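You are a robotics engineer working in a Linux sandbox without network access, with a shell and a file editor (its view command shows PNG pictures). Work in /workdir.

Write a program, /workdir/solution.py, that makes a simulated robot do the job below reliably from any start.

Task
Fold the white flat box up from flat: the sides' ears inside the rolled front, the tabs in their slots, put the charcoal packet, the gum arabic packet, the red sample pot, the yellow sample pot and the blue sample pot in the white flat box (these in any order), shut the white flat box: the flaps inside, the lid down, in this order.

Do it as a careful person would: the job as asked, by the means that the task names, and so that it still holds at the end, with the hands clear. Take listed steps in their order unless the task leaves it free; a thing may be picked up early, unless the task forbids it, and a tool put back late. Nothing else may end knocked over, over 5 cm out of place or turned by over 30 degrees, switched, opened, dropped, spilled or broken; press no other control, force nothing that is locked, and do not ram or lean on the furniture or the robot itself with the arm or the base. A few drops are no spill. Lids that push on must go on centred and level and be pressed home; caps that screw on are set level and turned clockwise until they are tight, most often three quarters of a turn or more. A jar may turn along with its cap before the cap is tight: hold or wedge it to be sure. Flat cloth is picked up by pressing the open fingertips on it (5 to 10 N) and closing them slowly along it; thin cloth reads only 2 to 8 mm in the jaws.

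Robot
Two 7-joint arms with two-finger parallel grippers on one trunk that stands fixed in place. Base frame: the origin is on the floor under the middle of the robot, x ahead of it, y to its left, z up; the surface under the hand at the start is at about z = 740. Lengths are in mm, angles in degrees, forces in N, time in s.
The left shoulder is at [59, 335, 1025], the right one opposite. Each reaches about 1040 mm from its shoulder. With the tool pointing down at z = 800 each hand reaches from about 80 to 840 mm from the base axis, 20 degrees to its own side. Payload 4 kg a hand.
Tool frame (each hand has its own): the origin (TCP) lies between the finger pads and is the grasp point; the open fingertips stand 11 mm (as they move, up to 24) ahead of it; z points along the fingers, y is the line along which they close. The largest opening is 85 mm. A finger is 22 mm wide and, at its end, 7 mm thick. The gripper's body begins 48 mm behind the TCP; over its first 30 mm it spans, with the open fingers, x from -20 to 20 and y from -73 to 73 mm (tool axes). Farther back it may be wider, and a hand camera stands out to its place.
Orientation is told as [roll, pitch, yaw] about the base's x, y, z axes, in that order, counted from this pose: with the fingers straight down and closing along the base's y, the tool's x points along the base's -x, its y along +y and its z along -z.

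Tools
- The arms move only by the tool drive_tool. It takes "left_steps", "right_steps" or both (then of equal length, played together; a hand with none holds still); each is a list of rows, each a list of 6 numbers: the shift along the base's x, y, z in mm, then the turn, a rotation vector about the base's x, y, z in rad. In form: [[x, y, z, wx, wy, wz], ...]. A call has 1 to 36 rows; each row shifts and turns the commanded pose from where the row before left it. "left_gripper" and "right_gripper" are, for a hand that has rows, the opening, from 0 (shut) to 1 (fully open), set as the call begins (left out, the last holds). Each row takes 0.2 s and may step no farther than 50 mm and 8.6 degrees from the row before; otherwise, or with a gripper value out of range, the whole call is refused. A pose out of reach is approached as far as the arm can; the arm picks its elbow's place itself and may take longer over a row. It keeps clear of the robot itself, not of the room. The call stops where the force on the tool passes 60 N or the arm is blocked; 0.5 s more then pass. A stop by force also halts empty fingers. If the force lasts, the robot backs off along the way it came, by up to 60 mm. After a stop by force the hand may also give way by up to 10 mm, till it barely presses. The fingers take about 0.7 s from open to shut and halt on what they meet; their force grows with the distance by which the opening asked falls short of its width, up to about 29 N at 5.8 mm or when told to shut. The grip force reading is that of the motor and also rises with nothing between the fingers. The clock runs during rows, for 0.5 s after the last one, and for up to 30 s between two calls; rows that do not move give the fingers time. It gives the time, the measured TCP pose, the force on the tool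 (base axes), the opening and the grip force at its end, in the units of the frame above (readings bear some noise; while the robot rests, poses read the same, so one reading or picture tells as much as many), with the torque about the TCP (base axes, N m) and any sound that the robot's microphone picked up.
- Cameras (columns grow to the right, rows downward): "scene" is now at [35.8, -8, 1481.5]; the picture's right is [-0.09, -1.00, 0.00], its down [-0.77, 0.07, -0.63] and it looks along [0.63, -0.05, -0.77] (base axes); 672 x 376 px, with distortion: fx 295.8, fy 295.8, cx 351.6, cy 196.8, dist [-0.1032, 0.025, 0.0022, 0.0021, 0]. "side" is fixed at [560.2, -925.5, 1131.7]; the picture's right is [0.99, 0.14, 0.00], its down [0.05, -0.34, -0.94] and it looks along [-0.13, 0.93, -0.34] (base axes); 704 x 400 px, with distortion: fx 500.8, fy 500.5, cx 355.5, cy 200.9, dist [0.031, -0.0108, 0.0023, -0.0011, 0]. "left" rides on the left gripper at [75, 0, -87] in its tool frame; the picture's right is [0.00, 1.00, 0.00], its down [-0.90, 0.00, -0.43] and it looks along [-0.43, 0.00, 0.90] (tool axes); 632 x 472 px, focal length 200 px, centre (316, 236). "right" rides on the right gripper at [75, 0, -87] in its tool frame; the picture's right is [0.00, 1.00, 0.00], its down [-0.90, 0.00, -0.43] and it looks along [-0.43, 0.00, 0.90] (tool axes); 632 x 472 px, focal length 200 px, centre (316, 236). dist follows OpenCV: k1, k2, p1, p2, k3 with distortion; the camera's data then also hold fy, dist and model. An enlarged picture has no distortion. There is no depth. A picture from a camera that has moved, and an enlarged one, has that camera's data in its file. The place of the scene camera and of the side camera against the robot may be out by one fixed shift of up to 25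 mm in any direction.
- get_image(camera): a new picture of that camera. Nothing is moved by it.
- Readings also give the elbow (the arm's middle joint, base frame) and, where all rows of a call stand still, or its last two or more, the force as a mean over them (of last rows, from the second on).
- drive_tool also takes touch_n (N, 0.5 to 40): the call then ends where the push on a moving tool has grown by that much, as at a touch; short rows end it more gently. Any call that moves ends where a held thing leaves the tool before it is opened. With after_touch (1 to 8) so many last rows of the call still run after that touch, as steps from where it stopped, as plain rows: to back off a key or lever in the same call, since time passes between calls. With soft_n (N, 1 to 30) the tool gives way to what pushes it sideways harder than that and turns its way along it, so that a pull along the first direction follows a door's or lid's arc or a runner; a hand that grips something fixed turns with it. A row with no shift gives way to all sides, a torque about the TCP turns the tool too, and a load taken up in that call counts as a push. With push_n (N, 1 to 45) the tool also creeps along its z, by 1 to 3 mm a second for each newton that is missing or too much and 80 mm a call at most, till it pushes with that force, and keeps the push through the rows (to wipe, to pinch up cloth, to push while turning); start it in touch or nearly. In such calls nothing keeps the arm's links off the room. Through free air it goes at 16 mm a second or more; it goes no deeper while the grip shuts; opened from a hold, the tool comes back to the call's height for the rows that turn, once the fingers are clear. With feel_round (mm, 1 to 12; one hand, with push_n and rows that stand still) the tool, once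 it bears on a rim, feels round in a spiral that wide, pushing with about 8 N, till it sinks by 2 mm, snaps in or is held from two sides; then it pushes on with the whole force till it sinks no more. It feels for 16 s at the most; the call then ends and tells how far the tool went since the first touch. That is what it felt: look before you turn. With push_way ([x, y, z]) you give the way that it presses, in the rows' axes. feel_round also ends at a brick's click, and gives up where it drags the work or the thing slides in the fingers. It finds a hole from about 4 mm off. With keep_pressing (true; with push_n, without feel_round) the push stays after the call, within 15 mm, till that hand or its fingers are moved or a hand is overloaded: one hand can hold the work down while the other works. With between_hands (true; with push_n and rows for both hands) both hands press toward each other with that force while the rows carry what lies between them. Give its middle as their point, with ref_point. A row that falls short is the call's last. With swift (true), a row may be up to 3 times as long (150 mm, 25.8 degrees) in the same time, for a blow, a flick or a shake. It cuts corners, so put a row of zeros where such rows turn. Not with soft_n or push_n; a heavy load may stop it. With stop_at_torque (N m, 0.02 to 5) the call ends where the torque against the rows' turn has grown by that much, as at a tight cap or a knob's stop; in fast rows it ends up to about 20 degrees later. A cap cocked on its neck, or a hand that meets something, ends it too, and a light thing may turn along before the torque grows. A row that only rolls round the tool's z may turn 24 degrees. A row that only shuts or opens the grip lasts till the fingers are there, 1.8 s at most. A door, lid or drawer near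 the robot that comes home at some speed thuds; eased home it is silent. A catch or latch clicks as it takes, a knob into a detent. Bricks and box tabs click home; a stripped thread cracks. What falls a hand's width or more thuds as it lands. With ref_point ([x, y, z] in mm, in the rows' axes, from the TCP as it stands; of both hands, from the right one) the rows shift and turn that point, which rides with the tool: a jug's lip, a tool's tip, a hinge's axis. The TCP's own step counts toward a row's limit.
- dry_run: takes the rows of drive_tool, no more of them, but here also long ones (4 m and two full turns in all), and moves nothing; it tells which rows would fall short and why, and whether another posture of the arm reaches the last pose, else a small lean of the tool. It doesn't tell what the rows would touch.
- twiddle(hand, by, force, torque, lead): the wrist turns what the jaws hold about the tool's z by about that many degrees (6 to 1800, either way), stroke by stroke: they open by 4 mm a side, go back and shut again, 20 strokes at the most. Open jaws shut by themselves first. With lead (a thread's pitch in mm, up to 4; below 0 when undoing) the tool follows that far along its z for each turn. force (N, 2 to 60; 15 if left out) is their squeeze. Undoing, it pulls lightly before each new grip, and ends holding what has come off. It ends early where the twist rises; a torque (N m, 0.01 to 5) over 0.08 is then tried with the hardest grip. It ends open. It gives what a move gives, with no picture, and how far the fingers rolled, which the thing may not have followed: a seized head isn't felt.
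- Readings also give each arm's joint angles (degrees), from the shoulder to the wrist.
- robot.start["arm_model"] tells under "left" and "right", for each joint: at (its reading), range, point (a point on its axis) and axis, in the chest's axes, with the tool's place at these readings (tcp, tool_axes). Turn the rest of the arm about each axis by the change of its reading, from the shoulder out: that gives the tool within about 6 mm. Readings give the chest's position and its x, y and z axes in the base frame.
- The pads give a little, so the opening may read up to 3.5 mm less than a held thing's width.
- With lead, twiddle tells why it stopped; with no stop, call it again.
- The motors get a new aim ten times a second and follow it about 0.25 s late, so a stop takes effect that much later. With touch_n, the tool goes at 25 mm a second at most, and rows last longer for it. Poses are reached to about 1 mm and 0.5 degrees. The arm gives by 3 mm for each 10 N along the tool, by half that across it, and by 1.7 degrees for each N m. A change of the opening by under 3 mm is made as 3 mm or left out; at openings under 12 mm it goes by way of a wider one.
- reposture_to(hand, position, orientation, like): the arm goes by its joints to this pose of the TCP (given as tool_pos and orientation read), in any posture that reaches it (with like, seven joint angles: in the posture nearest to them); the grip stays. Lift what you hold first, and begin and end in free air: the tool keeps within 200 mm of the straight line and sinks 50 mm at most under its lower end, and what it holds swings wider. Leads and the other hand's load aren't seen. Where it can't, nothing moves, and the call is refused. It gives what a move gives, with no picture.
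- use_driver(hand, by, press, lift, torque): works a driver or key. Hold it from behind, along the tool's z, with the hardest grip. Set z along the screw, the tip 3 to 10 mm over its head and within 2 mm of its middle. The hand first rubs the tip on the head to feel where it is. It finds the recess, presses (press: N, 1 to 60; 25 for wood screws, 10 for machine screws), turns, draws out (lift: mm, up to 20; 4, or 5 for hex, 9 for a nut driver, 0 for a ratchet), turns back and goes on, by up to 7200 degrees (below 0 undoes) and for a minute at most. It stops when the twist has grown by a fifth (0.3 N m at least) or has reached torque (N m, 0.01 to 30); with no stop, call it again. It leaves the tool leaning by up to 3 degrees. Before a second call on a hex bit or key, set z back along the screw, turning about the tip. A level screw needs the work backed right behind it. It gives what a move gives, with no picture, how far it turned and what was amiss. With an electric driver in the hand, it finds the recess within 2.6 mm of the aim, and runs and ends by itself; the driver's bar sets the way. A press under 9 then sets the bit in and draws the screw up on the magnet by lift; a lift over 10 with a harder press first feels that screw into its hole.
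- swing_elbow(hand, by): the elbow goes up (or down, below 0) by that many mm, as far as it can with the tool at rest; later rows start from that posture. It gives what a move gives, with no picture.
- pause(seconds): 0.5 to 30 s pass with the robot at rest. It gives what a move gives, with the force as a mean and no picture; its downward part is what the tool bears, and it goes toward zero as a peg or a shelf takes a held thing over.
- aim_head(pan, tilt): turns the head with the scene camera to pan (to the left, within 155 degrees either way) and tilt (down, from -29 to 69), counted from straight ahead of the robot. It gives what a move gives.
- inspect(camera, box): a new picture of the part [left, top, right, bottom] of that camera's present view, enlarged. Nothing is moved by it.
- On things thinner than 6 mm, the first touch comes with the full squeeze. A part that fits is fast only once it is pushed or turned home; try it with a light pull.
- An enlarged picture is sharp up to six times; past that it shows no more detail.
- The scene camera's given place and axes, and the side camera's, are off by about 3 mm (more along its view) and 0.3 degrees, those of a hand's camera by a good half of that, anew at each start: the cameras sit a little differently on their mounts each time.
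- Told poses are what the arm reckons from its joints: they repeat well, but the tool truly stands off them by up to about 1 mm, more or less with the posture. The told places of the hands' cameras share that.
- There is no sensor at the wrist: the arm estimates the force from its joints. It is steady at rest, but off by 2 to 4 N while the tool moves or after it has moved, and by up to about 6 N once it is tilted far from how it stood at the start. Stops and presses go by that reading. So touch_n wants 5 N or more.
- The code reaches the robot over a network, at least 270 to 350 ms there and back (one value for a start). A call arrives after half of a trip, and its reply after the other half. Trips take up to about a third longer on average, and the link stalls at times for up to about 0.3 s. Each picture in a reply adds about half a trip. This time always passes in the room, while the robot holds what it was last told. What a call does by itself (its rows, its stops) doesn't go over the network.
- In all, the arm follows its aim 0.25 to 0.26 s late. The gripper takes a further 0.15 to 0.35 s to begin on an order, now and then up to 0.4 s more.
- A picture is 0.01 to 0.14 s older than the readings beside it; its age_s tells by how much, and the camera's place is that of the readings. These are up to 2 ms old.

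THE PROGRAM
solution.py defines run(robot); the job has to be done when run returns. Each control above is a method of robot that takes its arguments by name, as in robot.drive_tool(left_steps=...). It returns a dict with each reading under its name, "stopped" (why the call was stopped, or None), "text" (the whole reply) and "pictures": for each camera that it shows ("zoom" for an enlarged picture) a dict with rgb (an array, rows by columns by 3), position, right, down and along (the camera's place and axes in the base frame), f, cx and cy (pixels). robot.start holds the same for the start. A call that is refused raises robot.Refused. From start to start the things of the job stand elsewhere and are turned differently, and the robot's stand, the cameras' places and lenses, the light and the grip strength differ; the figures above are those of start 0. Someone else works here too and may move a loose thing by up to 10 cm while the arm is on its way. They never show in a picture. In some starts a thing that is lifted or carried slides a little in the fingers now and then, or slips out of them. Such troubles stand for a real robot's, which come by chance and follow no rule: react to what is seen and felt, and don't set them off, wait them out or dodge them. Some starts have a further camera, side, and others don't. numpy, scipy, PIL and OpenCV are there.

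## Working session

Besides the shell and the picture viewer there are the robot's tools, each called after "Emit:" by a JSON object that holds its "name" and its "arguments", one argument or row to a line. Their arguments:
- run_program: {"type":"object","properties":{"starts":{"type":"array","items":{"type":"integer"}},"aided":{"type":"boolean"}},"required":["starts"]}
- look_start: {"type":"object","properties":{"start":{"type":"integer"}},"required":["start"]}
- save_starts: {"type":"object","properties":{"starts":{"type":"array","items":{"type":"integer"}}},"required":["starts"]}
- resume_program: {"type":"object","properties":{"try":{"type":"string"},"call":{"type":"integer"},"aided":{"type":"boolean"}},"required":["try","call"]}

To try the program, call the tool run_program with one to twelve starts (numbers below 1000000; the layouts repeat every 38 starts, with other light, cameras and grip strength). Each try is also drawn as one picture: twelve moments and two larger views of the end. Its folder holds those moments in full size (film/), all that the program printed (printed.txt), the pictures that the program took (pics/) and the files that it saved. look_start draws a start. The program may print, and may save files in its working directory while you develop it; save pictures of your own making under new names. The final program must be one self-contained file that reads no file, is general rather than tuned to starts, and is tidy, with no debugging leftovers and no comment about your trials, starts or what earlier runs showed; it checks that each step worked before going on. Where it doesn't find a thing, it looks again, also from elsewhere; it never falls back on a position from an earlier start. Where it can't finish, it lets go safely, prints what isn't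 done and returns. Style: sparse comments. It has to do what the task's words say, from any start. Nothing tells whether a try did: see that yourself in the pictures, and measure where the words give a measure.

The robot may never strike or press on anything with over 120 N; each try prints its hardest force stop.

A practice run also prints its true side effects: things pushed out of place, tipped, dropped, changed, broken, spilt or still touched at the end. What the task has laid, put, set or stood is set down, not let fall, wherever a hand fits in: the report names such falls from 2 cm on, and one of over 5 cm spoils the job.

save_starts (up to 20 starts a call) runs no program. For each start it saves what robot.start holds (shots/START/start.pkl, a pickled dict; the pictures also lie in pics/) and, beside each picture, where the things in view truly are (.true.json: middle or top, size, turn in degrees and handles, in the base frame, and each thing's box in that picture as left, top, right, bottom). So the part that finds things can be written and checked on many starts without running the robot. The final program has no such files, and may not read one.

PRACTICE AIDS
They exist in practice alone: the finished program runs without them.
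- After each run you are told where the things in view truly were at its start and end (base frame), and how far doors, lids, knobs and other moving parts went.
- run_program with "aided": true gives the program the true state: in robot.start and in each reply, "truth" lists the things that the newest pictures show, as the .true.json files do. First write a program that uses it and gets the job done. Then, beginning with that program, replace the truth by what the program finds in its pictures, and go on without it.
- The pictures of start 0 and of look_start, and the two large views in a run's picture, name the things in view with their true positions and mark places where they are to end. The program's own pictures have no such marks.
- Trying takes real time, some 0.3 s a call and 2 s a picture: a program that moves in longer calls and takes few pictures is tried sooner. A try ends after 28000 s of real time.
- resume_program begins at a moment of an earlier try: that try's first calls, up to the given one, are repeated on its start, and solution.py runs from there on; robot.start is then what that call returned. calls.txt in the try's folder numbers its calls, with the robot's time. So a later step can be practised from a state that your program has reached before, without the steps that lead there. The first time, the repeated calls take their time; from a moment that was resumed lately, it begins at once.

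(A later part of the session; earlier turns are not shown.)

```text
start 63: the program ran to its end; ended at 654 s after 331 calls; force stops 0; side effects: none; picture: runs/061_start63/film.png
truly, at the start (base frame, mm): white flat box middle [558.0, -58.0, 741.0], turned 154.0 degrees; charcoal packet middle [608.0, -454.0, 757.0], turned -82.0 degrees; white flat box inside top [557.0, -59.0, 743.0], turned 154.0 degrees; gum arabic packet middle [504.0, -469.0, 758.0], turned -82.0 degrees; sample pot middle [622.0, 235.0, 763.0], turned -133.0 degrees; sample pot middle [563.0, 289.0, 763.0], turned -133.0 degrees; sample pot middle [504.0, 343.0, 763.0], turned -133.0 degrees; white flat box right front ear middle [499.0, 84.0, 741.0], turned to -0.0 degrees (shut 90.0, open 0.0); white flat box inner wall middle [627.0, 86.0, 741.0], turned to -0.0 degrees (shut 90.0, open 0.0); white flat box wall top middle [615.0, 60.0, 741.0], turned to -0.0 degrees (shut 90.0, open 0.0); white flat box front wall middle [602.0, 34.0, 741.0], turned to -0.0 degrees (shut 90.0, open 0.0); jar board middle [563.0, 289.0, 744.0], turned -133.0 degrees; white flat box right side middle [454.0, -8.0, 741.0], turned to 0.0 degrees (shut 90.0, open 0.0); white flat box lid middle [471.0, -237.0, 741.0], turned to 0.0 degrees (shut 90.0, open 0.0); white flat box lid flap middle [431.0, -320.0, 741.0], turned to 0.0 degrees (shut 90.0, open 0.0); white flat box left lid wing middle [563.0, -285.0, 741.0], turned to 0.0 degrees (shut 90.0, open 0.0)
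truly, at the end (base frame, mm): white flat box middle [508.0, -39.0, 741.0], turned -176.0 degrees; charcoal packet middle [481.0, -17.0, 752.0], turned 4.0 degrees; white flat box inside top [508.0, -40.0, 743.0], turned -176.0 degrees; gum arabic packet middle [553.0, -67.0, 753.0], turned -86.0 degrees; sample pot middle [504.0, -66.0, 758.0], turned -119.0 degrees; sample pot middle [561.0, -11.0, 758.0], turned -123.0 degrees; sample pot middle [455.0, -70.0, 758.0], turned -130.0 degrees; white flat box wall top middle [502.0, 35.0, 793.0], turned to 82.4 degrees (shut 90.0, open 0.0); jar board middle [563.0, 289.0, 744.0], turned -133.0 degrees; white flat box front wall middle [502.0, 38.0, 767.0], turned to 89.5 degrees (shut 90.0, open 0.0); white flat box inner wall middle [503.0, 31.0, 768.0], turned to 96.7 degrees (shut 90.0, open 0.0); white flat box lid flap middle [503.0, 27.0, 765.0], turned to 89.6 degrees (shut 90.0, open 0.0); white flat box left front ear middle [562.0, 39.0, 767.0], turned to 89.6 degrees (shut 90.0, open 0.0); white flat box right front ear middle [443.0, 30.0, 767.0], turned to 89.6 degrees (shut 90.0, open 0.0); white flat box back wall middle [513.0, -115.0, 767.0], turned to 90.5 degrees (shut 90.0, open 0.0); white flat box lid middle [508.0, -43.0, 789.0], turned to 92.2 degrees (shut 90.0, open 0.0)
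truly, parts that move: white flat box right front ear turns from 90 (shut) to 0 (open) degrees: -0 at the start, -77 to 160.6 on the way, 89.6 at the end; white flat box inner wall turns from 90 (shut) to 0 (open) degrees: -0 at the start, -1.6 to 108.2 on the way, 96.7 at the end; white flat box wall top turns from 90 (shut) to 0 (open) degrees: -0 at the start, -0 to 119.1 on the way, 82.4 at the end; white flat box front wall turns from 90 (shut) to 0 (open) degrees: -0 at the start, -0.1 to 91.1 on the way, 89.5 at the end; white flat box right side turns from 90 (shut) to 0 (open) degrees: 0 at the start, 0 to 160.8 on the way, 88.9 at the end; white flat box lid turns from 90 (shut) to 0 (open) degrees: 0 at the start, -0.7 to 92.2 on the way, 92.2 at the end; white flat box lid flap turns from 90 (shut) to 0 (open) degrees: 0 at the start, 0 to 169.7 on the way, 89.6 at the end; white flat box left lid wing turns from 90 (shut) to 0 (open) degrees: 0 at the start, 0 to 172 on the way, 91.8 at the end
The box is folded, packed and shut.

start 65: the program ran to its end; ended at 682 s after 333 calls; force stops 0; side effects: none; picture: runs/061_start65/film.png
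truly, at the start (base frame, mm): white flat box middle [650.0, 121.0, 741.0], turned -176.0 degrees; charcoal packet middle [730.0, -342.0, 757.0], turned -107.0 degrees; white flat box inside top [650.0, 119.0, 743.0], turned -176.0 degrees; gum arabic packet middle [630.0, -311.0, 758.0], turned -107.0 degrees; sample pot middle [682.0, 438.0, 763.0], turned -90.0 degrees; sample pot middle [602.0, 438.0, 763.0], turned -90.0 degrees; sample pot middle [522.0, 438.0, 763.0], turned -90.0 degrees; jar board middle [602.0, 438.0, 744.0], turned -90.0 degrees; white flat box right front ear middle [528.0, 215.0, 741.0], turned to -0.0 degrees (shut 90.0, open 0.0); white flat box inner wall middle [638.0, 280.0, 741.0], turned to -0.0 degrees (shut 90.0, open 0.0); white flat box wall top middle [640.0, 252.0, 741.0], turned to -0.0 degrees (shut 90.0, open 0.0); white flat box front wall middle [642.0, 223.0, 741.0], turned to -0.0 degrees (shut 90.0, open 0.0); white flat box right back ear middle [543.0, 11.0, 741.0], turned to 0.0 degrees (shut 90.0, open 0.0); white flat box right lid wing middle [560.0, -88.0, 741.0], turned to 0.0 degrees (shut 90.0, open 0.0); white flat box right side middle [535.0, 113.0, 741.0], turned to 0.0 degrees (shut 90.0, open 0.0); white flat box left front ear middle [757.0, 232.0, 741.0], turned to -0.0 degrees (shut 90.0, open 0.0)
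truly, at the end (base frame, mm): white flat box middle [562.0, 114.0, 741.0], turned -176.0 degrees; charcoal packet middle [535.0, 135.0, 752.0], turned 4.0 degrees; white flat box inside top [562.0, 112.0, 743.0], turned -176.0 degrees; gum arabic packet middle [608.0, 86.0, 753.0], turned -86.0 degrees; sample pot middle [557.0, 87.0, 758.0], turned -96.0 degrees; sample pot middle [615.0, 142.0, 758.0], turned -97.0 degrees; sample pot middle [507.0, 84.0, 758.0], turned -98.0 degrees; white flat box wall top middle [557.0, 187.0, 793.0], turned to 83.9 degrees (shut 90.0, open 0.0); jar board middle [602.0, 438.0, 744.0], turned -90.0 degrees; white flat box front wall middle [556.0, 190.0, 767.0], turned to 89.5 degrees (shut 90.0, open 0.0); white flat box inner wall middle [557.0, 183.0, 768.0], turned to 95.2 degrees (shut 90.0, open 0.0); white flat box lid flap middle [557.0, 179.0, 765.0], turned to 89.5 degrees (shut 90.0, open 0.0); white flat box left front ear middle [617.0, 191.0, 767.0], turned to 89.6 degrees (shut 90.0, open 0.0); white flat box right front ear middle [497.0, 183.0, 767.0], turned to 89.6 degrees (shut 90.0, open 0.0); white flat box back wall middle [567.0, 37.0, 767.0], turned to 90.5 degrees (shut 90.0, open 0.0); white flat box lid middle [562.0, 109.0, 789.0], turned to 92.2 degrees (shut 90.0, open 0.0)
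truly, parts that move: white flat box right front ear turns from 90 (shut) to 0 (open) degrees: -0 at the start, -72 to 160.9 on the way, 89.6 at the end; white flat box inner wall turns from 90 (shut) to 0 (open) degrees: -0 at the start, -1.3 to 108.9 on the way, 95.2 at the end; white flat box wall top turns from 90 (shut) to 0 (open) degrees: -0 at the start, -0 to 121.3 on the way, 83.9 at the end; white flat box front wall turns from 90 (shut) to 0 (open) degrees: -0 at the start, -0 to 91.2 on the way, 89.5 at the end; white flat box right back ear turns from 90 (shut) to 0 (open) degrees: 0 at the start, -71.9 to 159.2 on the way, 87.7 at the end; white flat box right lid wing turns from 90 (shut) to 0 (open) degrees: 0 at the start, 0 to 102.8 on the way, 87.9 at the end; white flat box right side turns from 90 (shut) to 0 (open) degrees: 0 at the start, 0 to 159.5 on the way, 88.9 at the end; white flat box left front ear turns from 90 (shut) to 0 (open) degrees: -0 at the start, -33.3 to 159 on the way, 89.6 at the end
The box is folded, packed and shut.

start 66: the program ran to its end; ended at 681 s after 346 calls; force stops 0; side effects: none; picture: runs/061_start66/film.png
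truly, at the start (base frame, mm): white flat box middle [657.0, 121.0, 741.0], turned 167.0 degrees; charcoal packet middle [671.0, -266.0, 757.0], turned -93.0 degrees; white flat box inside top [657.0, 120.0, 743.0], turned 167.0 degrees; gum arabic packet middle [567.0, -261.0, 758.0], turned -93.0 degrees; sample pot middle [758.0, 478.0, 763.0], turned -82.0 degrees; sample pot middle [678.0, 467.0, 763.0], turned -82.0 degrees; sample pot middle [599.0, 456.0, 763.0], turned -82.0 degrees; white flat box right lid wing middle [511.0, -54.0, 741.0], turned to 0.0 degrees (shut 90.0, open 0.0); white flat box lid flap middle [593.0, -163.0, 741.0], turned to 0.0 degrees (shut 90.0, open 0.0); white flat box lid middle [613.0, -73.0, 741.0], turned to 0.0 degrees (shut 90.0, open 0.0); white flat box right back ear middle [523.0, 47.0, 741.0], turned to 0.0 degrees (shut 90.0, open 0.0); goods board middle [616.0, -263.0, 744.0], turned -93.0 degrees; white flat box back wall middle [635.0, 21.0, 741.0], turned to -0.0 degrees (shut 90.0, open 0.0); white flat box left lid wing middle [714.0, -99.0, 741.0], turned to 0.0 degrees (shut 90.0, open 0.0); white flat box right side middle [545.0, 146.0, 741.0], turned to 0.0 degrees (shut 90.0, open 0.0); white flat box left back ear middle [746.0, -3.0, 741.0], turned to 0.0 degrees (shut 90.0, open 0.0)
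truly, at the end (base frame, mm): white flat box middle [554.0, 127.0, 741.0], turned 178.0 degrees; charcoal packet middle [529.0, 154.0, 752.0], turned -2.0 degrees; white flat box inside top [554.0, 126.0, 743.0], turned 178.0 degrees; gum arabic packet middle [595.0, 95.0, 753.0], turned -93.0 degrees; sample pot middle [545.0, 101.0, 758.0], turned -96.0 degrees; sample pot middle [610.0, 149.0, 758.0], turned -96.0 degrees; sample pot middle [496.0, 104.0, 758.0], turned -97.0 degrees; white flat box wall top middle [556.0, 201.0, 793.0], turned to 84.0 degrees (shut 90.0, open 0.0); white flat box front wall middle [557.0, 204.0, 767.0], turned to 89.5 degrees (shut 90.0, open 0.0); white flat box inner wall middle [556.0, 197.0, 768.0], turned to 95.1 degrees (shut 90.0, open 0.0); white flat box lid flap middle [556.0, 193.0, 765.0], turned to 90.7 degrees (shut 90.0, open 0.0); white flat box left front ear middle [616.0, 198.0, 767.0], turned to 89.6 degrees (shut 90.0, open 0.0); white flat box right front ear middle [496.0, 203.0, 767.0], turned to 89.6 degrees (shut 90.0, open 0.0); jar board middle [678.0, 467.0, 744.0], turned -82.0 degrees; white flat box back wall middle [551.0, 51.0, 767.0], turned to 90.5 degrees (shut 90.0, open 0.0); white flat box lid middle [553.0, 123.0, 789.0], turned to 92.2 degrees (shut 90.0, open 0.0)
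truly, parts that move: white flat box right lid wing turns from 90 (shut) to 0 (open) degrees: 0 at the start, 0 to 102.5 on the way, 87.9 at the end; white flat box lid flap turns from 90 (shut) to 0 (open) degrees: 0 at the start, 0 to 171.6 on the way, 90.7 at the end; white flat box lid turns from 90 (shut) to 0 (open) degrees: 0 at the start, -2.7 to 92.2 on the way, 92.2 at the end; white flat box right back ear turns from 90 (shut) to 0 (open) degrees: 0 at the start, -41.7 to 159.6 on the way, 87.4 at the end; white flat box back wall turns from 90 (shut) to 0 (open) degrees: -0 at the start, -0.7 to 90.5 on the way, 90.5 at the end; white flat box left lid wing turns from 90 (shut) to 0 (open) degrees: 0 at the start, 0 to 172 on the way, 91.5 at the end; white flat box right side turns from 90 (shut) to 0 (open) degrees: 0 at the start, 0 to 151.3 on the way, 88.9 at the end; white flat box left back ear turns from 90 (shut) to 0 (open) degrees: 0 at the start, -53.5 to 158.5 on the way, 88.6 at the end
   footing None MOVED
The box is folded, packed and shut.

start 67: the program ran to its end; ended at 630 s after 319 calls; force stops 0; side effects: none; picture: runs/061_start67/film.png
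truly, at the start (base frame, mm): white flat box middle [602.0, -37.0, 741.0], turned -151.0 degrees; charcoal packet middle [623.0, -420.0, 757.0], turned -102.0 degrees; white flat box inside top [603.0, -39.0, 743.0], turned -151.0 degrees; gum arabic packet middle [520.0, -397.0, 758.0], turned -102.0 degrees; sample pot middle [718.0, 297.0, 763.0], turned -82.0 degrees; sample pot middle [639.0, 286.0, 763.0], turned -82.0 degrees; sample pot middle [560.0, 275.0, 763.0], turned -82.0 degrees; jar board middle [639.0, 286.0, 744.0], turned -82.0 degrees; white flat box inner wall middle [524.0, 102.0, 741.0], turned to -0.0 degrees (shut 90.0, open 0.0); white flat box left front ear middle [651.0, 108.0, 741.0], turned to -0.0 degrees (shut 90.0, open 0.0); white flat box wall top middle [538.0, 77.0, 741.0], turned to -0.0 degrees (shut 90.0, open 0.0); white flat box front wall middle [552.0, 52.0, 741.0], turned to -0.0 degrees (shut 90.0, open 0.0); white flat box right side middle [502.0, -93.0, 741.0], turned to 0.0 degrees (shut 90.0, open 0.0); white flat box right back ear middle [552.0, -182.0, 741.0], turned to 0.0 degrees (shut 90.0, open 0.0); white flat box right front ear middle [452.0, -4.0, 741.0], turned to -0.0 degrees (shut 90.0, open 0.0); white flat box left side middle [702.0, 19.0, 741.0], turned to 0.0 degrees (shut 90.0, open 0.0)
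truly, at the end (base frame, mm): white flat box middle [541.0, -3.0, 741.0], turned -173.0 degrees; charcoal packet middle [514.0, 19.0, 752.0], turned 7.0 degrees; white flat box inside top [542.0, -4.0, 743.0], turned -173.0 degrees; gum arabic packet middle [586.0, -31.0, 753.0], turned -84.0 degrees; sample pot middle [540.0, -30.0, 758.0], turned -72.0 degrees; sample pot middle [593.0, 27.0, 758.0], turned -70.0 degrees; sample pot middle [490.0, -36.0, 758.0], turned -68.0 degrees; white flat box wall top middle [533.0, 70.0, 792.0], turned to 92.9 degrees (shut 90.0, open 0.0); white flat box front wall middle [532.0, 74.0, 767.0], turned to 89.5 degrees (shut 90.0, open 0.0); white flat box inner wall middle [533.0, 66.0, 767.0], turned to 86.3 degrees (shut 90.0, open 0.0); jar board middle [639.0, 286.0, 744.0], turned -82.0 degrees; white flat box lid flap middle [534.0, 62.0, 765.0], turned to 90.5 degrees (shut 90.0, open 0.0); white flat box left front ear middle [592.0, 77.0, 767.0], turned to 89.6 degrees (shut 90.0, open 0.0); white flat box right front ear middle [473.0, 63.0, 767.0], turned to 89.6 degrees (shut 90.0, open 0.0); white flat box back wall middle [550.0, -79.0, 767.0], turned to 90.5 degrees (shut 90.0, open 0.0); white flat box lid middle [542.0, -7.0, 789.0], turned to 92.2 degrees (shut 90.0, open 0.0)
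truly, parts that move: white flat box inner wall turns from 90 (shut) to 0 (open) degrees: -0 at the start, -1.3 to 108 on the way, 86.3 at the end; white flat box left front ear turns from 90 (shut) to 0 (open) degrees: -0 at the start, -46.1 to 159.3 on the way, 89.6 at the end; white flat box wall top turns from 90 (shut) to 0 (open) degrees: -0 at the start, -0 to 116.3 on the way, 92.9 at the end; white flat box front wall turns from 90 (shut) to 0 (open) degrees: -0 at the start, -0 to 91.4 on the way, 89.5 at the end; white flat box right side turns from 90 (shut) to 0 (open) degrees: 0 at the start, 0 to 149.5 on the way, 90.1 at the end; white flat box right back ear turns from 90 (shut) to 0 (open) degrees: 0 at the start, -34.8 to 159.7 on the way, 87.6 at the end; white flat box right front ear turns from 90 (shut) to 0 (open) degrees: -0 at the start, -34.9 to 159 on the way, 89.6 at the end; white flat box left side turns from 90 (shut) to 0 (open) degrees: 0 at the start, 0 to 152.3 on the way, 89.5 at the end
The box is folded, packed and shut.

start 68: the program ran to its end; ended at 661 s after 338 calls; force stops 0; side effects: none; picture: runs/061_start68/film.png
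truly, at the start (base frame, mm): white flat box middle [666.0, 120.0, 741.0], turned 176.0 degrees; charcoal packet middle [677.0, -263.0, 757.0], turned -94.0 degrees; white flat box inside top [666.0, 118.0, 743.0], turned 176.0 degrees; gum arabic packet middle [572.0, -255.0, 758.0], turned -94.0 degrees; sample pot middle [710.0, 490.0, 763.0], turned -72.0 degrees; sample pot middle [634.0, 465.0, 763.0], turned -72.0 degrees; sample pot middle [558.0, 439.0, 763.0], turned -72.0 degrees; white flat box right lid wing middle [548.0, -75.0, 741.0], turned to 0.0 degrees (shut 90.0, open 0.0); white flat box right back ear middle [545.0, 27.0, 741.0], turned to 0.0 degrees (shut 90.0, open 0.0); white flat box right front ear middle [560.0, 230.0, 741.0], turned to -0.0 degrees (shut 90.0, open 0.0); jar board middle [634.0, 465.0, 744.0], turned -72.0 degrees; white flat box right side middle [552.0, 128.0, 741.0], turned to 0.0 degrees (shut 90.0, open 0.0); white flat box inner wall middle [678.0, 279.0, 741.0], turned to -0.0 degrees (shut 90.0, open 0.0); white flat box wall top middle [676.0, 251.0, 741.0], turned to -0.0 degrees (shut 90.0, open 0.0); white flat box front wall middle [674.0, 222.0, 741.0], turned to -0.0 degrees (shut 90.0, open 0.0); white flat box lid middle [652.0, -79.0, 741.0], turned to 0.0 degrees (shut 90.0, open 0.0)
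truly, at the end (base frame, mm): white flat box middle [548.0, 131.0, 741.0], turned 180.0 degrees; charcoal packet middle [523.0, 157.0, 752.0], turned 0.0 degrees; white flat box inside top [548.0, 130.0, 743.0], turned 180.0 degrees; gum arabic packet middle [591.0, 100.0, 753.0], turned -90.0 degrees; sample pot middle [543.0, 107.0, 758.0], turned -85.0 degrees; sample pot middle [603.0, 157.0, 758.0], turned -84.0 degrees; sample pot middle [492.0, 106.0, 758.0], turned -84.0 degrees; white flat box wall top middle [548.0, 205.0, 793.0], turned to 84.4 degrees (shut 90.0, open 0.0); white flat box front wall middle [548.0, 208.0, 767.0], turned to 89.5 degrees (shut 90.0, open 0.0); white flat box inner wall middle [548.0, 201.0, 768.0], turned to 94.7 degrees (shut 90.0, open 0.0); jar board middle [634.0, 465.0, 744.0], turned -72.0 degrees; white flat box lid flap middle [548.0, 197.0, 765.0], turned to 90.0 degrees (shut 90.0, open 0.0); white flat box right front ear middle [488.0, 205.0, 767.0], turned to 89.6 degrees (shut 90.0, open 0.0); white flat box left front ear middle [608.0, 205.0, 767.0], turned to 89.6 degrees (shut 90.0, open 0.0); white flat box back wall middle [548.0, 55.0, 767.0], turned to 90.5 degrees (shut 90.0, open 0.0); white flat box lid middle [548.0, 127.0, 789.0], turned to 92.2 degrees (shut 90.0, open 0.0)
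truly, parts that move: white flat box right lid wing turns from 90 (shut) to 0 (open) degrees: 0 at the start, 0 to 102.4 on the way, 87.9 at the end; white flat box right back ear turns from 90 (shut) to 0 (open) degrees: 0 at the start, -68.4 to 159.1 on the way, 85.7 at the end; white flat box right front ear turns from 90 (shut) to 0 (open) degrees: -0 at the start, -68.4 to 159.2 on the way, 89.6 at the end; white flat box right side turns from 90 (shut) to 0 (open) degrees: 0 at the start, 0 to 158.8 on the way, 89.5 at the end; white flat box inner wall turns from 90 (shut) to 0 (open) degrees: -0 at the start, -1.3 to 109 on the way, 94.7 at the end; white flat box wall top turns from 90 (shut) to 0 (open) degrees: -0 at the start, -0 to 120.8 on the way, 84.4 at the end; white flat box front wall turns from 90 (shut) to 0 (open) degrees: -0 at the start, -0.1 to 90.8 on the way, 89.5 at the end; white flat box lid turns from 90 (shut) to 0 (open) degrees: 0 at the start, -2.7 to 92.2 on the way, 92.2 at the end
The box is folded, packed and shut.

start 69: the program ran to its end; ended at 643 s after 320 calls; force stops 0; side effects: none; picture: runs/061_start69/film.png
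truly, at the start (base frame, mm): white flat box middle [594.0, 141.0, 741.0], turned -162.0 degrees; charcoal packet middle [667.0, -247.0, 757.0], turned -87.0 degrees; white flat box inside top [595.0, 139.0, 743.0], turned -162.0 degrees; gum arabic packet middle [562.0, -253.0, 758.0], turned -87.0 degrees; sample pot middle [690.0, 490.0, 763.0], turned -92.0 degrees; sample pot middle [610.0, 493.0, 763.0], turned -92.0 degrees; sample pot middle [530.0, 496.0, 763.0], turned -92.0 degrees; white flat box right back ear middle [517.0, 9.0, 741.0], turned to 0.0 degrees (shut 90.0, open 0.0); white flat box right lid wing middle [557.0, -84.0, 741.0], turned to 0.0 degrees (shut 90.0, open 0.0); white flat box right side middle [485.0, 106.0, 741.0], turned to 0.0 degrees (shut 90.0, open 0.0); white flat box back wall middle [626.0, 44.0, 741.0], turned to -0.0 degrees (shut 90.0, open 0.0); white flat box lid middle [655.0, -49.0, 741.0], turned to 0.0 degrees (shut 90.0, open 0.0); white flat box inner wall middle [545.0, 293.0, 741.0], turned to -0.0 degrees (shut 90.0, open 0.0); white flat box right front ear middle [454.0, 203.0, 741.0], turned to -0.0 degrees (shut 90.0, open 0.0); white flat box lid flap middle [684.0, -137.0, 741.0], turned to 0.0 degrees (shut 90.0, open 0.0); white flat box wall top middle [554.0, 266.0, 741.0], turned to -0.0 degrees (shut 90.0, open 0.0)
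truly, at the end (base frame, mm): white flat box middle [521.0, 150.0, 741.0], turned -168.0 degrees; charcoal packet middle [491.0, 171.0, 752.0], turned 12.0 degrees; white flat box inside top [521.0, 148.0, 743.0], turned -168.0 degrees; gum arabic packet middle [569.0, 130.0, 753.0], turned -78.0 degrees; sample pot middle [520.0, 125.0, 758.0], turned -94.0 degrees; sample pot middle [568.0, 186.0, 758.0], turned -96.0 degrees; sample pot middle [471.0, 114.0, 758.0], turned -98.0 degrees; white flat box wall top middle [505.0, 222.0, 793.0], turned to 84.1 degrees (shut 90.0, open 0.0); white flat box front wall middle [504.0, 225.0, 767.0], turned to 89.5 degrees (shut 90.0, open 0.0); white flat box inner wall middle [506.0, 218.0, 768.0], turned to 95.1 degrees (shut 90.0, open 0.0); white flat box lid flap middle [507.0, 214.0, 765.0], turned to 90.9 degrees (shut 90.0, open 0.0); white flat box right front ear middle [447.0, 209.0, 767.0], turned to 89.6 degrees (shut 90.0, open 0.0); white flat box left front ear middle [564.0, 235.0, 767.0], turned to 89.6 degrees (shut 90.0, open 0.0); jar board middle [610.0, 493.0, 744.0], turned -92.0 degrees; white flat box back wall middle [537.0, 75.0, 767.0], turned to 90.5 degrees (shut 90.0, open 0.0); white flat box right back ear middle [477.0, 66.0, 767.0], turned to 90.0 degrees (shut 90.0, open 0.0)
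truly, parts that move: white flat box right back ear turns from 90 (shut) to 0 (open) degrees: 0 at the start, -37.8 to 162.9 on the way, 90 at the end; white flat box right lid wing turns from 90 (shut) to 0 (open) degrees: 0 at the start, 0 to 101.7 on the way, 87.9 at the end; white flat box right side turns from 90 (shut) to 0 (open) degrees: 0 at the start, 0 to 149.9 on the way, 89.5 at the end; white flat box back wall turns from 90 (shut) to 0 (open) degrees: -0 at the start, -0.6 to 90.5 on the way, 90.5 at the end; white flat box lid turns from 90 (shut) to 0 (open) degrees: 0 at the start, -0.6 to 92.2 on the way, 92.2 at the end; white flat box inner wall turns from 90 (shut) to 0 (open) degrees: -0 at the start, -1.3 to 109.1 on the way, 95.1 at the end; white flat box right front ear turns from 90 (shut) to 0 (open) degrees: -0 at the start, -37.9 to 158.3 on the way, 89.6 at the end; white flat box lid flap turns from 90 (shut) to 0 (open) degrees: 0 at the start, 0 to 171.9 on the way, 90.9 at the end
The box is folded, packed and shut.
```

```bash
cd /workdir; for d in runs/061_*; do echo "== $d: press_roll $(grep -c 'F(.* -4[0-9])\|F(.* 4[0-9])' $d/dev.txt) minshare $(grep -o 'share [0-9.]*' $d/dev.txt | sort | head -1) | $(grep 'turn the far back ear' $d/dev.txt | grep -o 'top=[0-9]* inner=[0-9]*') | $(grep -o 'pry off [-0-9.]* tries [0-9]' $d/dev.txt | awk '{printf "%s/%s ", $3,$5}')"; grep '   !' $d/dev.txt | grep -v heard | cut -c1-160 | head -5; grep 'heard' $d/dev.txt | cut -c1-100; done
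```

```text
== runs/061_start46: press_roll 0 minshare share 0.55 | top=81 inner=98 | -2.5/1 -4.4/1 1.3/1 -2.1/1 -3.1/1 -0.9/1 
   ! 147 right hand out of reach, approached as far as the arm can: row 4 (row 4: joint 4 at its end (1 is at the shoulder); short by 6.0 mm and 0.0 degrees)
   ! 126 heard: click, click
== runs/061_start58: press_roll 1 minshare share 0.56 | top=91 inner=88 | -3.3/1 -2.6/1 0.3/1 -4.0/1 -3.1/1 -1.3/1 
   ! 145 right hand out of reach, approached as far as the arm can: row 4 (row 4: joint 4 at its end (1 is at the shoulder); short by 8.0 mm and 0.0 degrees)
   ! 123 heard: click, click
== runs/061_start59: press_roll 0 minshare share 0.47 | top=80 inner=99 | -2.3/1 -8.3/2 0.7/2 -3.5/1 -3.0/1 -2.2/1 
   ! 128 heard: click, click
== runs/061_start60: press_roll 0 minshare share 0.50 | top=81 inner=98 | -2.7/1 -4.8/1 1.7/2 -3.6/1 -2.8/1 -2.4/1 
   ! 132 heard: click, click
== runs/061_start61: press_roll 1 minshare share 0.51 | top=94 inner=85 | -3.4/1 -3.8/1 0.7/1 -2.9/1 -3.1/1 -2.0/1 
   ! 126 heard: click, click
== runs/061_start62: press_roll 0 minshare share 0.49 | top=81 inner=98 | -3.9/1 -4.9/1 1.2/1 -3.3/1 -3.5/1 -2.1/1 
   ! 128 heard: click, click
== runs/061_start63: press_roll 0 minshare share 0.52 | top=80 inner=99 | -2.4/1 -4.7/1 0.9/3 -3.6/1 -3.2/1 -0.7/1 
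   ! 137 heard: click, click
== runs/061_start65: press_roll 0 minshare share 0.53 | top=82 inner=97 | -3.9/1 -5.7/1 1.0/1 -3.2/1 -4.1/1 -2.7/1 
   ! 130 heard: click, click
== runs/061_start66: press_roll 0 minshare share 0.55 | top=81 inner=98 | -4.3/1 -4.2/1 1.3/1 -4.4/1 -2.8/1 -1.3/1 
   ! 186 right hand out of reach, approached as far as the arm can: row 2 (row 2: joint 4 at its end (1 is at the shoulder); short by 14.0 mm and 0.0 degrees)
   ! 333 right hand out of reach, approached as far as the arm can: row 5 (row 5: joint 6 at its end (1 is at the shoulder); short by 7.0 mm and 0.0 degrees)
   ! 127 heard: click, click
== runs/061_start67: press_roll 1 minshare share 0.74 | top=94 inner=86 | -2.1/1 -4.3/1 1.6/1 -2.7/1 -3.5/1 -2.4/1 
   ! 128 heard: click, click
== runs/061_start68: press_roll 0 minshare share 0.67 | top=82 inner=98 | -4.4/1 -3.5/1 1.7/1 -3.6/1 -2.1/1 -2.0/1 
   ! 178 right hand out of reach, approached as far as the arm can: row 2 (row 2: joint 4 at its end (1 is at the shoulder); short by 23.0 mm and 0.0 degrees)
   ! 126 heard: click, click
== runs/061_start69: press_roll 0 minshare share 0.54 | top=81 inner=98 | -3.8/1 -2.6/1 0.3/1 -1.7/1 -4.2/1 0.5/1 
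   ! 169 right hand out of reach, approached as far as the arm can: row 2 (row 2: joint 4 at its end (1 is at the shoulder); short by 6.0 mm and 0.0 degrees)
   ! 117 heard: click, click
```

```bash
cd /workdir; grep -n -B14 -A8 'heard' runs/061_start59/dev.txt | cut -c1-150; echo; grep -B16 -A8 'heard' runs/061_start61/dev.txt | cut -c1-150
```

```text
106-     #114 l e(1 -0 -1) F(1 -1 -9) w3.0 front=61 top=48 inner=5 Ns=79 Nfe=85 Nbe=-19 Fs=82 Ffe=86
107-     #115 l e(0 0 -0) F(-2 0 -2) w85.1 front=28 top=60 inner=6 Ns=79 Nfe=85 Nbe=-19 Fs=82 Ffe=86
108-     #116 l e(1 1 1) F(-1 4 2) w85.1 front=88 top=56 inner=6 Ns=79 Nfe=99 Nbe=-19 Fs=82 Ffe=94
109-     #117 l e(1 1 1) F(-1 2 -2) w42.2 front=90 top=54 inner=6 Ns=80 Nfe=100 Nbe=-19 Fs=82 Ffe=97
110-     #118 l e(1 1 3) F(-1 -1 -0) w38.4 front=90 top=69 inner=15 Ns=85 Nfe=103 Nbe=-19 Fs=85 Ffe=99
111-     #119 l e(1 0 0) F(0 1 0) w38.4 front=90 top=74 inner=14 Ns=86 Nfe=101 Nbe=-19 Fs=86 Ffe=98
112-     #120 l e(0 1 2) F(-1 -1 1) w32.7 front=90 top=96 inner=18 Ns=90 Nfe=90 Nbe=-19 Fs=90 Ffe=90
113-     #121 l e(1 1 1) F(-2 0 3) w32.7 front=89 top=97 inner=19 Ns=90 Nfe=90 Nbe=-19 Fs=90 Ffe=90
114-     #122 l e(2 2 1) F(1 -0 3) w31.9 front=89 top=98 inner=35 Ns=90 Nfe=90 Nbe=-19 Fs=90 Ffe=90
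115-     #123 l e(3 2 3) F(1 1 4) w32.3 front=90 top=98 inner=46 Ns=90 Nfe=90 Nbe=-19 Fs=90 Ffe=90
116-     #124 l e(2 2 1) F(0 0 4) w32.3 front=90 top=98 inner=54 Ns=90 Nfe=90 Nbe=-19 Fs=90 Ffe=90
117-     #125 l e(1 4 -1) F(2 5 0) w17.5 front=89 top=76 inner=94 Ns=88 Nfe=90 Nbe=-19 Fs=88 Ffe=90
118-     #126 l e(1 2 -5) F(4 2 -7) w9.1 front=90 top=71 inner=109 Ns=88 Nfe=90 Nbe=-19 Fs=88 Ffe=90
119-     #127 l e(1 0 -2) F(3 -1 -4) w9.1 front=90 top=71 inner=109 Ns=88 Nfe=90 Nbe=-19 Fs=88 Ffe=90
120:   ! 128 heard: click, click
121-     #128 l e(1 0 -2) F(1 2 0) w14.4 front=90 top=80 inner=99 Ns=89 Nfe=90 Nbe=-19 Fs=89 Ffe=90
122-     #129 l e(1 0 -2) F(1 2 0) w34.6 front=90 top=80 inner=99 Ns=89 Nfe=90 Nbe=-19 Fs=89 Ffe=90
123-     #130 l e(0 1 -0) F(0 1 0) w34.6 front=90 top=80 inner=99 Ns=89 Nbe=-19 Fs=89 Ffe=90 Fbe=-33
124-   look 132 (521.1 99.5 -0.8) err (3.1 0.5 -0.8) share 0.57 0.3s
125-   look 132 (521.1 99.5 -0.8) err (3.1 0.5 -0.8) share 0.59 0.3s
126-   front 87 (true 90)
127-     #133 r e(-4 -3 -23) F(-1 0 -2) w0.0 front=90 top=80 inner=99 Ns=89 Nfe=90 Nbe=-19 Fs=89 Ffe=90
128-[133 t272] shift the box (521 99 -1) front=90 top=80 inner=99 Ns=89 Nfe=90 Nbe=-19 Fs=89 Ffe=90 Fbe=-33 j7 (-35 48) elb (312 325 1362) (368 -401 1

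     #110 l e(0 1 0) F(-0 1 -2) w54.0 front=1 top=59 inner=6 Ns=81 Nfe=82 Nbe=-30 Fs=82 Ffe=84
     #111 l e(0 1 0) F(-1 0 -1) w54.0 front=1 top=59 inner=6 Ns=81 Nfe=82 Nbe=-30 Fs=82 Ffe=84
     #112 l e(1 -1 0) F(-2 -2 -1) w2.9 top=76 inner=9 Ns=81 Nfe=82 Nbe=-30 Fs=82 Ffe=84
     #113 l e(1 1 -2) F(1 0 -7) w2.9 front=58 top=51 inner=5 Ns=81 Nfe=82 Nbe=-30 Fs=82 Ffe=84
     #114 l e(1 1 0) F(-1 0 -0) w85.1 front=28 top=59 inner=6 Ns=81 Nfe=82 Nbe=-30 Fs=82 Ffe=84
     #115 l e(1 3 2) F(1 4 1) w85.1 front=86 top=57 inner=5 Ns=81 Nfe=93 Nbe=-30 Fs=82 Ffe=91
     #116 l e(1 1 1) F(0 3 -1) w42.8 front=88 top=54 inner=5 Ns=81 Nfe=94 Nbe=-30 Fs=82 Ffe=94
     #117 l e(1 1 1) F(-1 2 0) w38.3 front=90 top=78 inner=10 Ns=87 Nfe=98 Nbe=-30 Fs=87 Ffe=98
     #118 l e(1 0 4) F(-1 1 1) w31.7 front=91 top=97 inner=13 Ns=90 Nfe=93 Nbe=-30 Fs=90 Ffe=93
     #119 l e(1 0 2) F(-1 2 7) w31.1 front=91 top=98 inner=16 Ns=90 Nfe=93 Nbe=-30 Fs=90 Ffe=93
     #120 l e(2 1 4) F(-1 3 6) w31.7 front=90 top=99 inner=32 Ns=90 Nfe=92 Nbe=-30 Fs=90 Ffe=92
     #121 l e(3 2 3) F(-0 3 7) w32.0 front=90 top=99 inner=45 Ns=90 Nfe=91 Nbe=-30 Fs=90 Ffe=91
     #122 l e(2 2 2) F(-0 2 6) w32.0 front=90 top=98 inner=54 Ns=90 Nfe=90 Nbe=-30 Fs=90 Ffe=90
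     #123 l e(1 7 0) F(2 8 0) w9.2 front=90 top=71 inner=109 Ns=88 Nfe=90 Nbe=-30 Fs=88 Ffe=90
     #124 l e(1 -0 -1) F(4 -1 -2) w9.2 front=90 top=72 inner=109 Ns=88 Nfe=90 Nbe=-30 Fs=88 Ffe=90
     #125 l e(1 -0 -1) F(-0 1 -1) w14.0 front=90 top=80 inner=99 Ns=89 Nfe=90 Nbe=-30 Fs=89 Ffe=90
   ! 126 heard: click, click
     #126 l e(2 -0 -2) F(1 2 -1) w9.2 front=90 top=81 inner=99 Ns=89 Nfe=90 Nbe=-30 Fs=89 Ffe=90
     #127 r e(-5 -3 -21) F(-2 -1 1) w0.0 front=90 top=81 inner=99 Ns=89 Nfe=90 Nbe=-30 Fs=89 Ffe=90
     #128 r e(1 1 -0) F(-3 -1 3) w0.0 front=90 top=81 inner=99 Ns=89 Nfe=90 Nbe=-30 Fs=89 Ffe=90
     #129 r e(4 4 15) F(-2 1 22) w0.0 front=90 top=81 inner=99 Ns=89 Nfe=90 Nbe=-30 Fs=89 Ffe=90
     #130 r e(-0 1 -1) F(-8 -5 42) w0.0 front=90 top=82 inner=99 Ns=89 Nfe=90 Nbe=-30 Fs=89 Ffe=90
     #131 l e(1 -0 -1) F(-1 2 -1) w13.1 front=90 top=95 inner=85 back=-2 Ns=90 Nfe=90 Nbe=-30 Fs=90 Ffe=90
     #132 l e(2 -0 -1) F(-1 4 -1) w9.2 front=90 top=95 inner=86 Ns=90 Nfe=90 Nbe=-30 Fs=90 Ffe=90
     #133 r e(-4 -5 -28) F(-2 0 2) w0.0 front=90 top=95 inner=86 Ns=90 Nfe=90 Nbe=-30 Fs=90 Ffe=90
```

```bash
cd /workdir; sed -n '/\] shut/,$p' runs/061_start66/dev.txt | cut -c1-170; sed -n '/\] shut/,$p' runs/061_start58/dev.txt | cut -c1-170; grep -h 'footing\|sight' runs/061_start62/dev.txt runs/061_start66/dev.txt | cut -c1-120
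```

```text
[325 t624] shut (552 127 -3) front=90 top=84 inner=95 flap=91 Ns=89 Nw=52 Nfe=90 Nbe=87 Fs=89 Fw=92 Ffe=90 Fbe=89 j7 (-109 -44) elb (314 421 1347) (343 -352 1336)
     #326 l e(-0 -1 -1) F(-1 1 -1) w0.0 front=90 top=84 inner=95 flap=91 Ns=89 Nfe=90 Fs=89 Fw=92 Ffe=90
   look 327 (552.5 127.2 -2.7) err (0.5 0.2 0.3) share 0.88 0.1s
     #328 l e(0 0 -1) F(1 1 -1) w0.0 front=90 top=84 inner=95 flap=91 Ns=89 Nfe=90 Fs=89 Ffe=90 Fbe=89
     #329 l e(4 -1 12) F(0 3 20) w0.0 front=90 top=84 inner=95 flap=91 Ns=89 Nfe=90 Nbe=87 Fs=89 Ffe=90
     #330 r e(-1 0 -0) F(-2 0 -1) w40.3 front=90 top=84 inner=95 flap=91 Ns=89 Nfe=90 Fw=92 Ffe=90
     #331 r e(-1 -0 0) F(-2 -1 0) w3.1 front=90 top=84 inner=95 flap=90 Ns=89 Nfe=90 Fw=92 Ffe=90
     #332 r e(-1 1 1) F(-6 -1 -1) w3.1 front=90 top=84 inner=95 lid=12 flap=62 Ns=89 Nfe=90 Fw=92 Ffe=90
   ! 333 right hand out of reach, approached as far as the arm can: row 5 (row 5: joint 6 at its end (1 is at the shoulder); short by 7.0 mm and 0.0 degrees)
     #333 r e(-1 -2 -5) F(-3 -0 -1) w85.1 front=90 top=84 inner=95 Ns=89 Nfe=90 Nbe=87 Fs=89 Ffe=90 Fbe=89
     #334 r e(-0 -3 -5) F(-1 0 -1) w0.0 front=90 top=84 inner=95 lid=-3 flap=76 Ns=89 Nfe=90 Ffe=90
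     #335 r e(-1 -3 -5) F(1 -1 -1) w0.0 front=90 top=84 inner=95 lid=33 flap=76 Nw=52 Nfe=90 Fw=92 Ffe=90
     #336 r e(-0 -3 -6) F(-1 -3 -1) w85.1 front=90 top=84 inner=95 lid=33 flap=76 Ns=89 Nw=52 Nfe=90 Ffe=90
     #337 r e(-4 -2 -6) F(-5 -2 0) w85.7 front=90 top=84 inner=95 lid=33 flap=76 Ns=89 Nw=92 Nfe=90 Ffe=90
     #338 r e(-1 -6 -6) F(-5 -4 1) w85.7 front=90 top=84 inner=95 lid=56 flap=82 Ns=89 Nw=99 Nfe=90 Ffe=90
     #339 r e(-1 -3 -5) F(0 0 -0) w85.1 front=90 top=84 inner=95 lid=58 flap=84 Nw=87 Nfe=90 Fw=92 Ffe=90
     #340 r e(-1 -4 -3) F(-0 -3 4) w85.7 front=90 top=84 inner=95 lid=82 flap=108 Nw=88 Nfe=90 Fw=92 Ffe=90
     #341 l e(-0 -0 -1) F(0 0 -1) w0.0 front=90 top=84 inner=95 back=90 lid=83 flap=96 Ns=89 Nw=88 Fw=92
     #342 r e(0 -3 5) F(-3 -7 16) w85.7 front=90 top=84 inner=95 back=90 lid=92 flap=91 Nw=88 Nfe=90 Fw=92
     #343 r e(-1 -3 -6) F(0 1 -1) w85.1 front=90 top=84 inner=95 back=90 lid=92 flap=91 Nw=88 Nfe=90 Fw=92
     #344 r e(-1 -4 -6) F(0 -1 0) w85.1 front=90 top=84 inner=95 back=90 lid=92 flap=91 Nfe=90 Ffe=90
   look 346 (553.7 126.7 -2.0) err (-0.3 -0.3 0.0) share 0.70 0.1s
   lid 90 (true 92)
The box is folded, packed and shut.
[297 t594] shut (475 152 13) front=89 top=88 inner=91 flap=91 Ns=90 Nw=51 Nfe=90 Nbe=90 Fs=90 Fw=92 Ffe=90 Fbe=84 j7 (-111 -31) elb (207 370 1417) (352 -328 1328)
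     #298 l e(1 -1 0) F(-0 1 0) w0.0 front=89 top=88 inner=91 flap=91 Ns=90 Nfe=90 Fs=90 Fw=92 Ffe=90
   look 299 (474.0 152.8 13.3) err (-1.0 0.8 0.3) share 0.86 0.1s
     #300 l e(0 -0 1) F(1 1 0) w0.0 front=89 top=88 inner=91 flap=91 Ns=90 Nfe=90 Nbe=90 Fs=90 Ffe=90
     #301 l e(4 -1 11) F(-1 0 25) w0.0 front=89 top=88 inner=91 flap=91 Ns=90 Nfe=90 Nbe=90 Fs=90 Ffe=90
     #302 r e(-0 -0 1) F(0 0 1) w40.0 front=89 top=88 inner=91 flap=91 Ns=90 Nfe=90 Fw=92 Ffe=90
     #303 r e(-0 -1 1) F(-0 -2 2) w2.9 front=89 top=88 inner=91 flap=90 Ns=90 Nfe=90 Fw=92 Ffe=90
     #304 r e(0 -1 0) F(1 0 2) w2.9 front=90 top=88 inner=91 lid=13 flap=63 Ns=90 Nfe=90 Fw=92 Ffe=90
     #305 r e(-0 -0 1) F(-1 2 2) w85.3 front=90 top=88 inner=91 Ns=90 Nfe=90 Nbe=90 Fs=90 Ffe=90 Fbe=84
     #306 r e(0 -0 1) F(-0 -1 -1) w0.0 front=90 top=88 inner=91 lid=-3 flap=77 Ns=90 Nfe=90 Fs=90 Ffe=90
     #307 r e(-0 -1 1) F(-1 -2 2) w0.0 front=90 top=88 inner=91 lid=32 flap=77 Nw=51 Nfe=90 Fw=92 Ffe=90
     #308 r e(-1 -1 2) F(-1 -3 0) w84.8 front=90 top=88 inner=91 lid=31 flap=77 Ns=90 Nw=51 Nfe=90 Ffe=90
     #309 r e(-4 -0 0) F(-6 -4 1) w85.5 front=89 top=88 inner=91 lid=33 flap=77 Ns=90 Nw=91 Nfe=90 Ffe=90
     #310 r e(-1 -3 1) F(-4 -5 1) w85.5 front=90 top=88 inner=91 lid=54 flap=77 Ns=90 Nw=96 Nfe=90 Ffe=90
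     #311 r e(0 -0 1) F(-2 -1 0) w84.8 front=89 top=88 inner=91 lid=56 flap=78 Nw=87 Nfe=90 Fw=92 Ffe=90
     #312 r e(-0 -0 2) F(2 -2 2) w85.3 front=89 top=88 inner=91 lid=78 flap=101 Nw=88 Nfe=90 Fw=92 Ffe=90
     #313 l e(0 -0 2) F(-0 0 -1) w0.0 front=89 top=88 inner=91 back=90 lid=79 flap=97 Nw=88 Nfe=90 Fw=92
     #314 r e(0 -0 5) F(-2 -4 9) w85.5 front=89 top=88 inner=91 lid=92 flap=91 Nw=88 Nfe=90 Fw=92 Ffe=90
     #315 r e(-1 0 0) F(-1 -0 -1) w84.8 front=89 top=88 inner=91 lid=92 flap=91 Ns=90 Nw=88 Nfe=90 Fw=92
     #316 r e(-1 -1 0) F(0 0 0) w84.8 front=89 top=88 inner=91 back=90 lid=92 flap=91 Nfe=90 Ffe=90
   look 318 (475.9 152.5 13.6) err (-0.1 0.5 -0.4) share 0.56 0.3s
   lid 92 (true 92)
The box is folded, packed and shut.
   sight 161 gum arabic packet shift 1.3 (525.4 -364.6 97.4) err (0.4 -1.6) yaw -82.0 foot 8.0
   footing 8.0 
   sight 172 gum arabic packet shift 1.7 (597.1 13.4 92.2) err (0.1 -0.6) yaw -88.0 foot 3.0
   sight 175 charcoal packet shift 1.3 (629.5 -350.8 97.4) err (0.5 -1.8) yaw -82.0 foot 8.0
   footing 8.0 
   sight 186 charcoal packet shift 1.2 (527.1 70.0 2.0) err (1.1 -0.0) yaw 2.0 foot 3.0
   sight 190 blue sample pot shift 1.2 (534.1 348.5 45.0) err (1.1 -0.5) yaw -92.0 foot 8.0
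   footing 8.0 
   sight 201 blue sample pot shift 1.2 (499.3 16.4 45.0) err (1.3 -0.6) yaw -92.0 foot 3.0
   sight 204 red sample pot shift 1.4 (693.5 342.3 45.0) err (0.5 -0.7) yaw -92.0 foot 8.0
   footing None MOVED
   sight 209 red sample pot shift 31.0 (662.5 341.6 90.0) err (0.5 -0.4) yaw -92.0 foot 8.0
   sight 211 red sample pot shift 1.1 (663.6 341.6 135.0) err (1.6 -0.4) yaw -92.0 foot 8.0
   footing 8.0 
   sight 222 red sample pot shift 0.5 (548.2 19.9 45.0) err (1.2 -0.1) yaw -80.0 foot 3.0
   sight 225 yellow sample pot shift 1.3 (613.8 345.2 90.0) err (0.8 -0.8) yaw -92.0 foot 8.0
   footing 8.0 
   sight 236 yellow sample pot shift 0.4 (606.7 72.7 90.0) err (0.7 -0.3) yaw -91.0 foot 3.0
   sight 169 gum arabic packet shift 2.2 (567.2 -261.0 87.6) err (0.2 0.0) yaw -93.0 foot 8.0
   footing None MOVED
   sight 174 gum arabic packet shift 49.6 (616.7 -263.5 90.0) err (1.7 0.5) yaw -91.0 foot 8.0
   sight 176 gum arabic packet shift 1.7 (615.2 -264.2 90.0) err (0.2 -0.2) yaw -91.0 foot 8.0
   footing 8.0 
   sight 187 gum arabic packet shift 1.6 (590.9 89.0 79.3) err (0.9 1.0) yaw -101.0 foot 3.0
   sight 190 charcoal packet shift 3.6 (670.6 -267.2 89.2) err (-0.4 -1.2) yaw -93.0 foot 8.0
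   footing 8.0 
   sight 201 charcoal packet shift 0.7 (533.9 157.8 169.7) err (0.9 -0.2) yaw -11.0 foot 3.0
   sight 205 blue sample pot shift 3.5 (599.3 458.3 90.0) err (0.3 2.3) yaw -82.0 foot 8.0
   footing 8.0 
   sight 216 blue sample pot shift 2.2 (494.7 114.7 90.0) err (0.7 1.7) yaw -106.0 foot 3.0
   sight 219 red sample pot shift 3.4 (757.9 480.4 90.0) err (-0.1 2.4) yaw -82.0 foot 8.0
   footing 8.0 
   sight 230 red sample pot shift 1.0 (542.9 104.7 153.4) err (0.9 1.7) yaw -105.0 foot 3.0
   sight 233 yellow sample pot shift 3.7 (678.6 469.5 90.0) err (0.6 2.5) yaw -82.0 foot 8.0
   footing 8.0 
   sight 244 yellow sample pot shift 1.0 (613.6 143.1 45.0) err (0.6 2.1) yaw -105.0 foot 3.0
```

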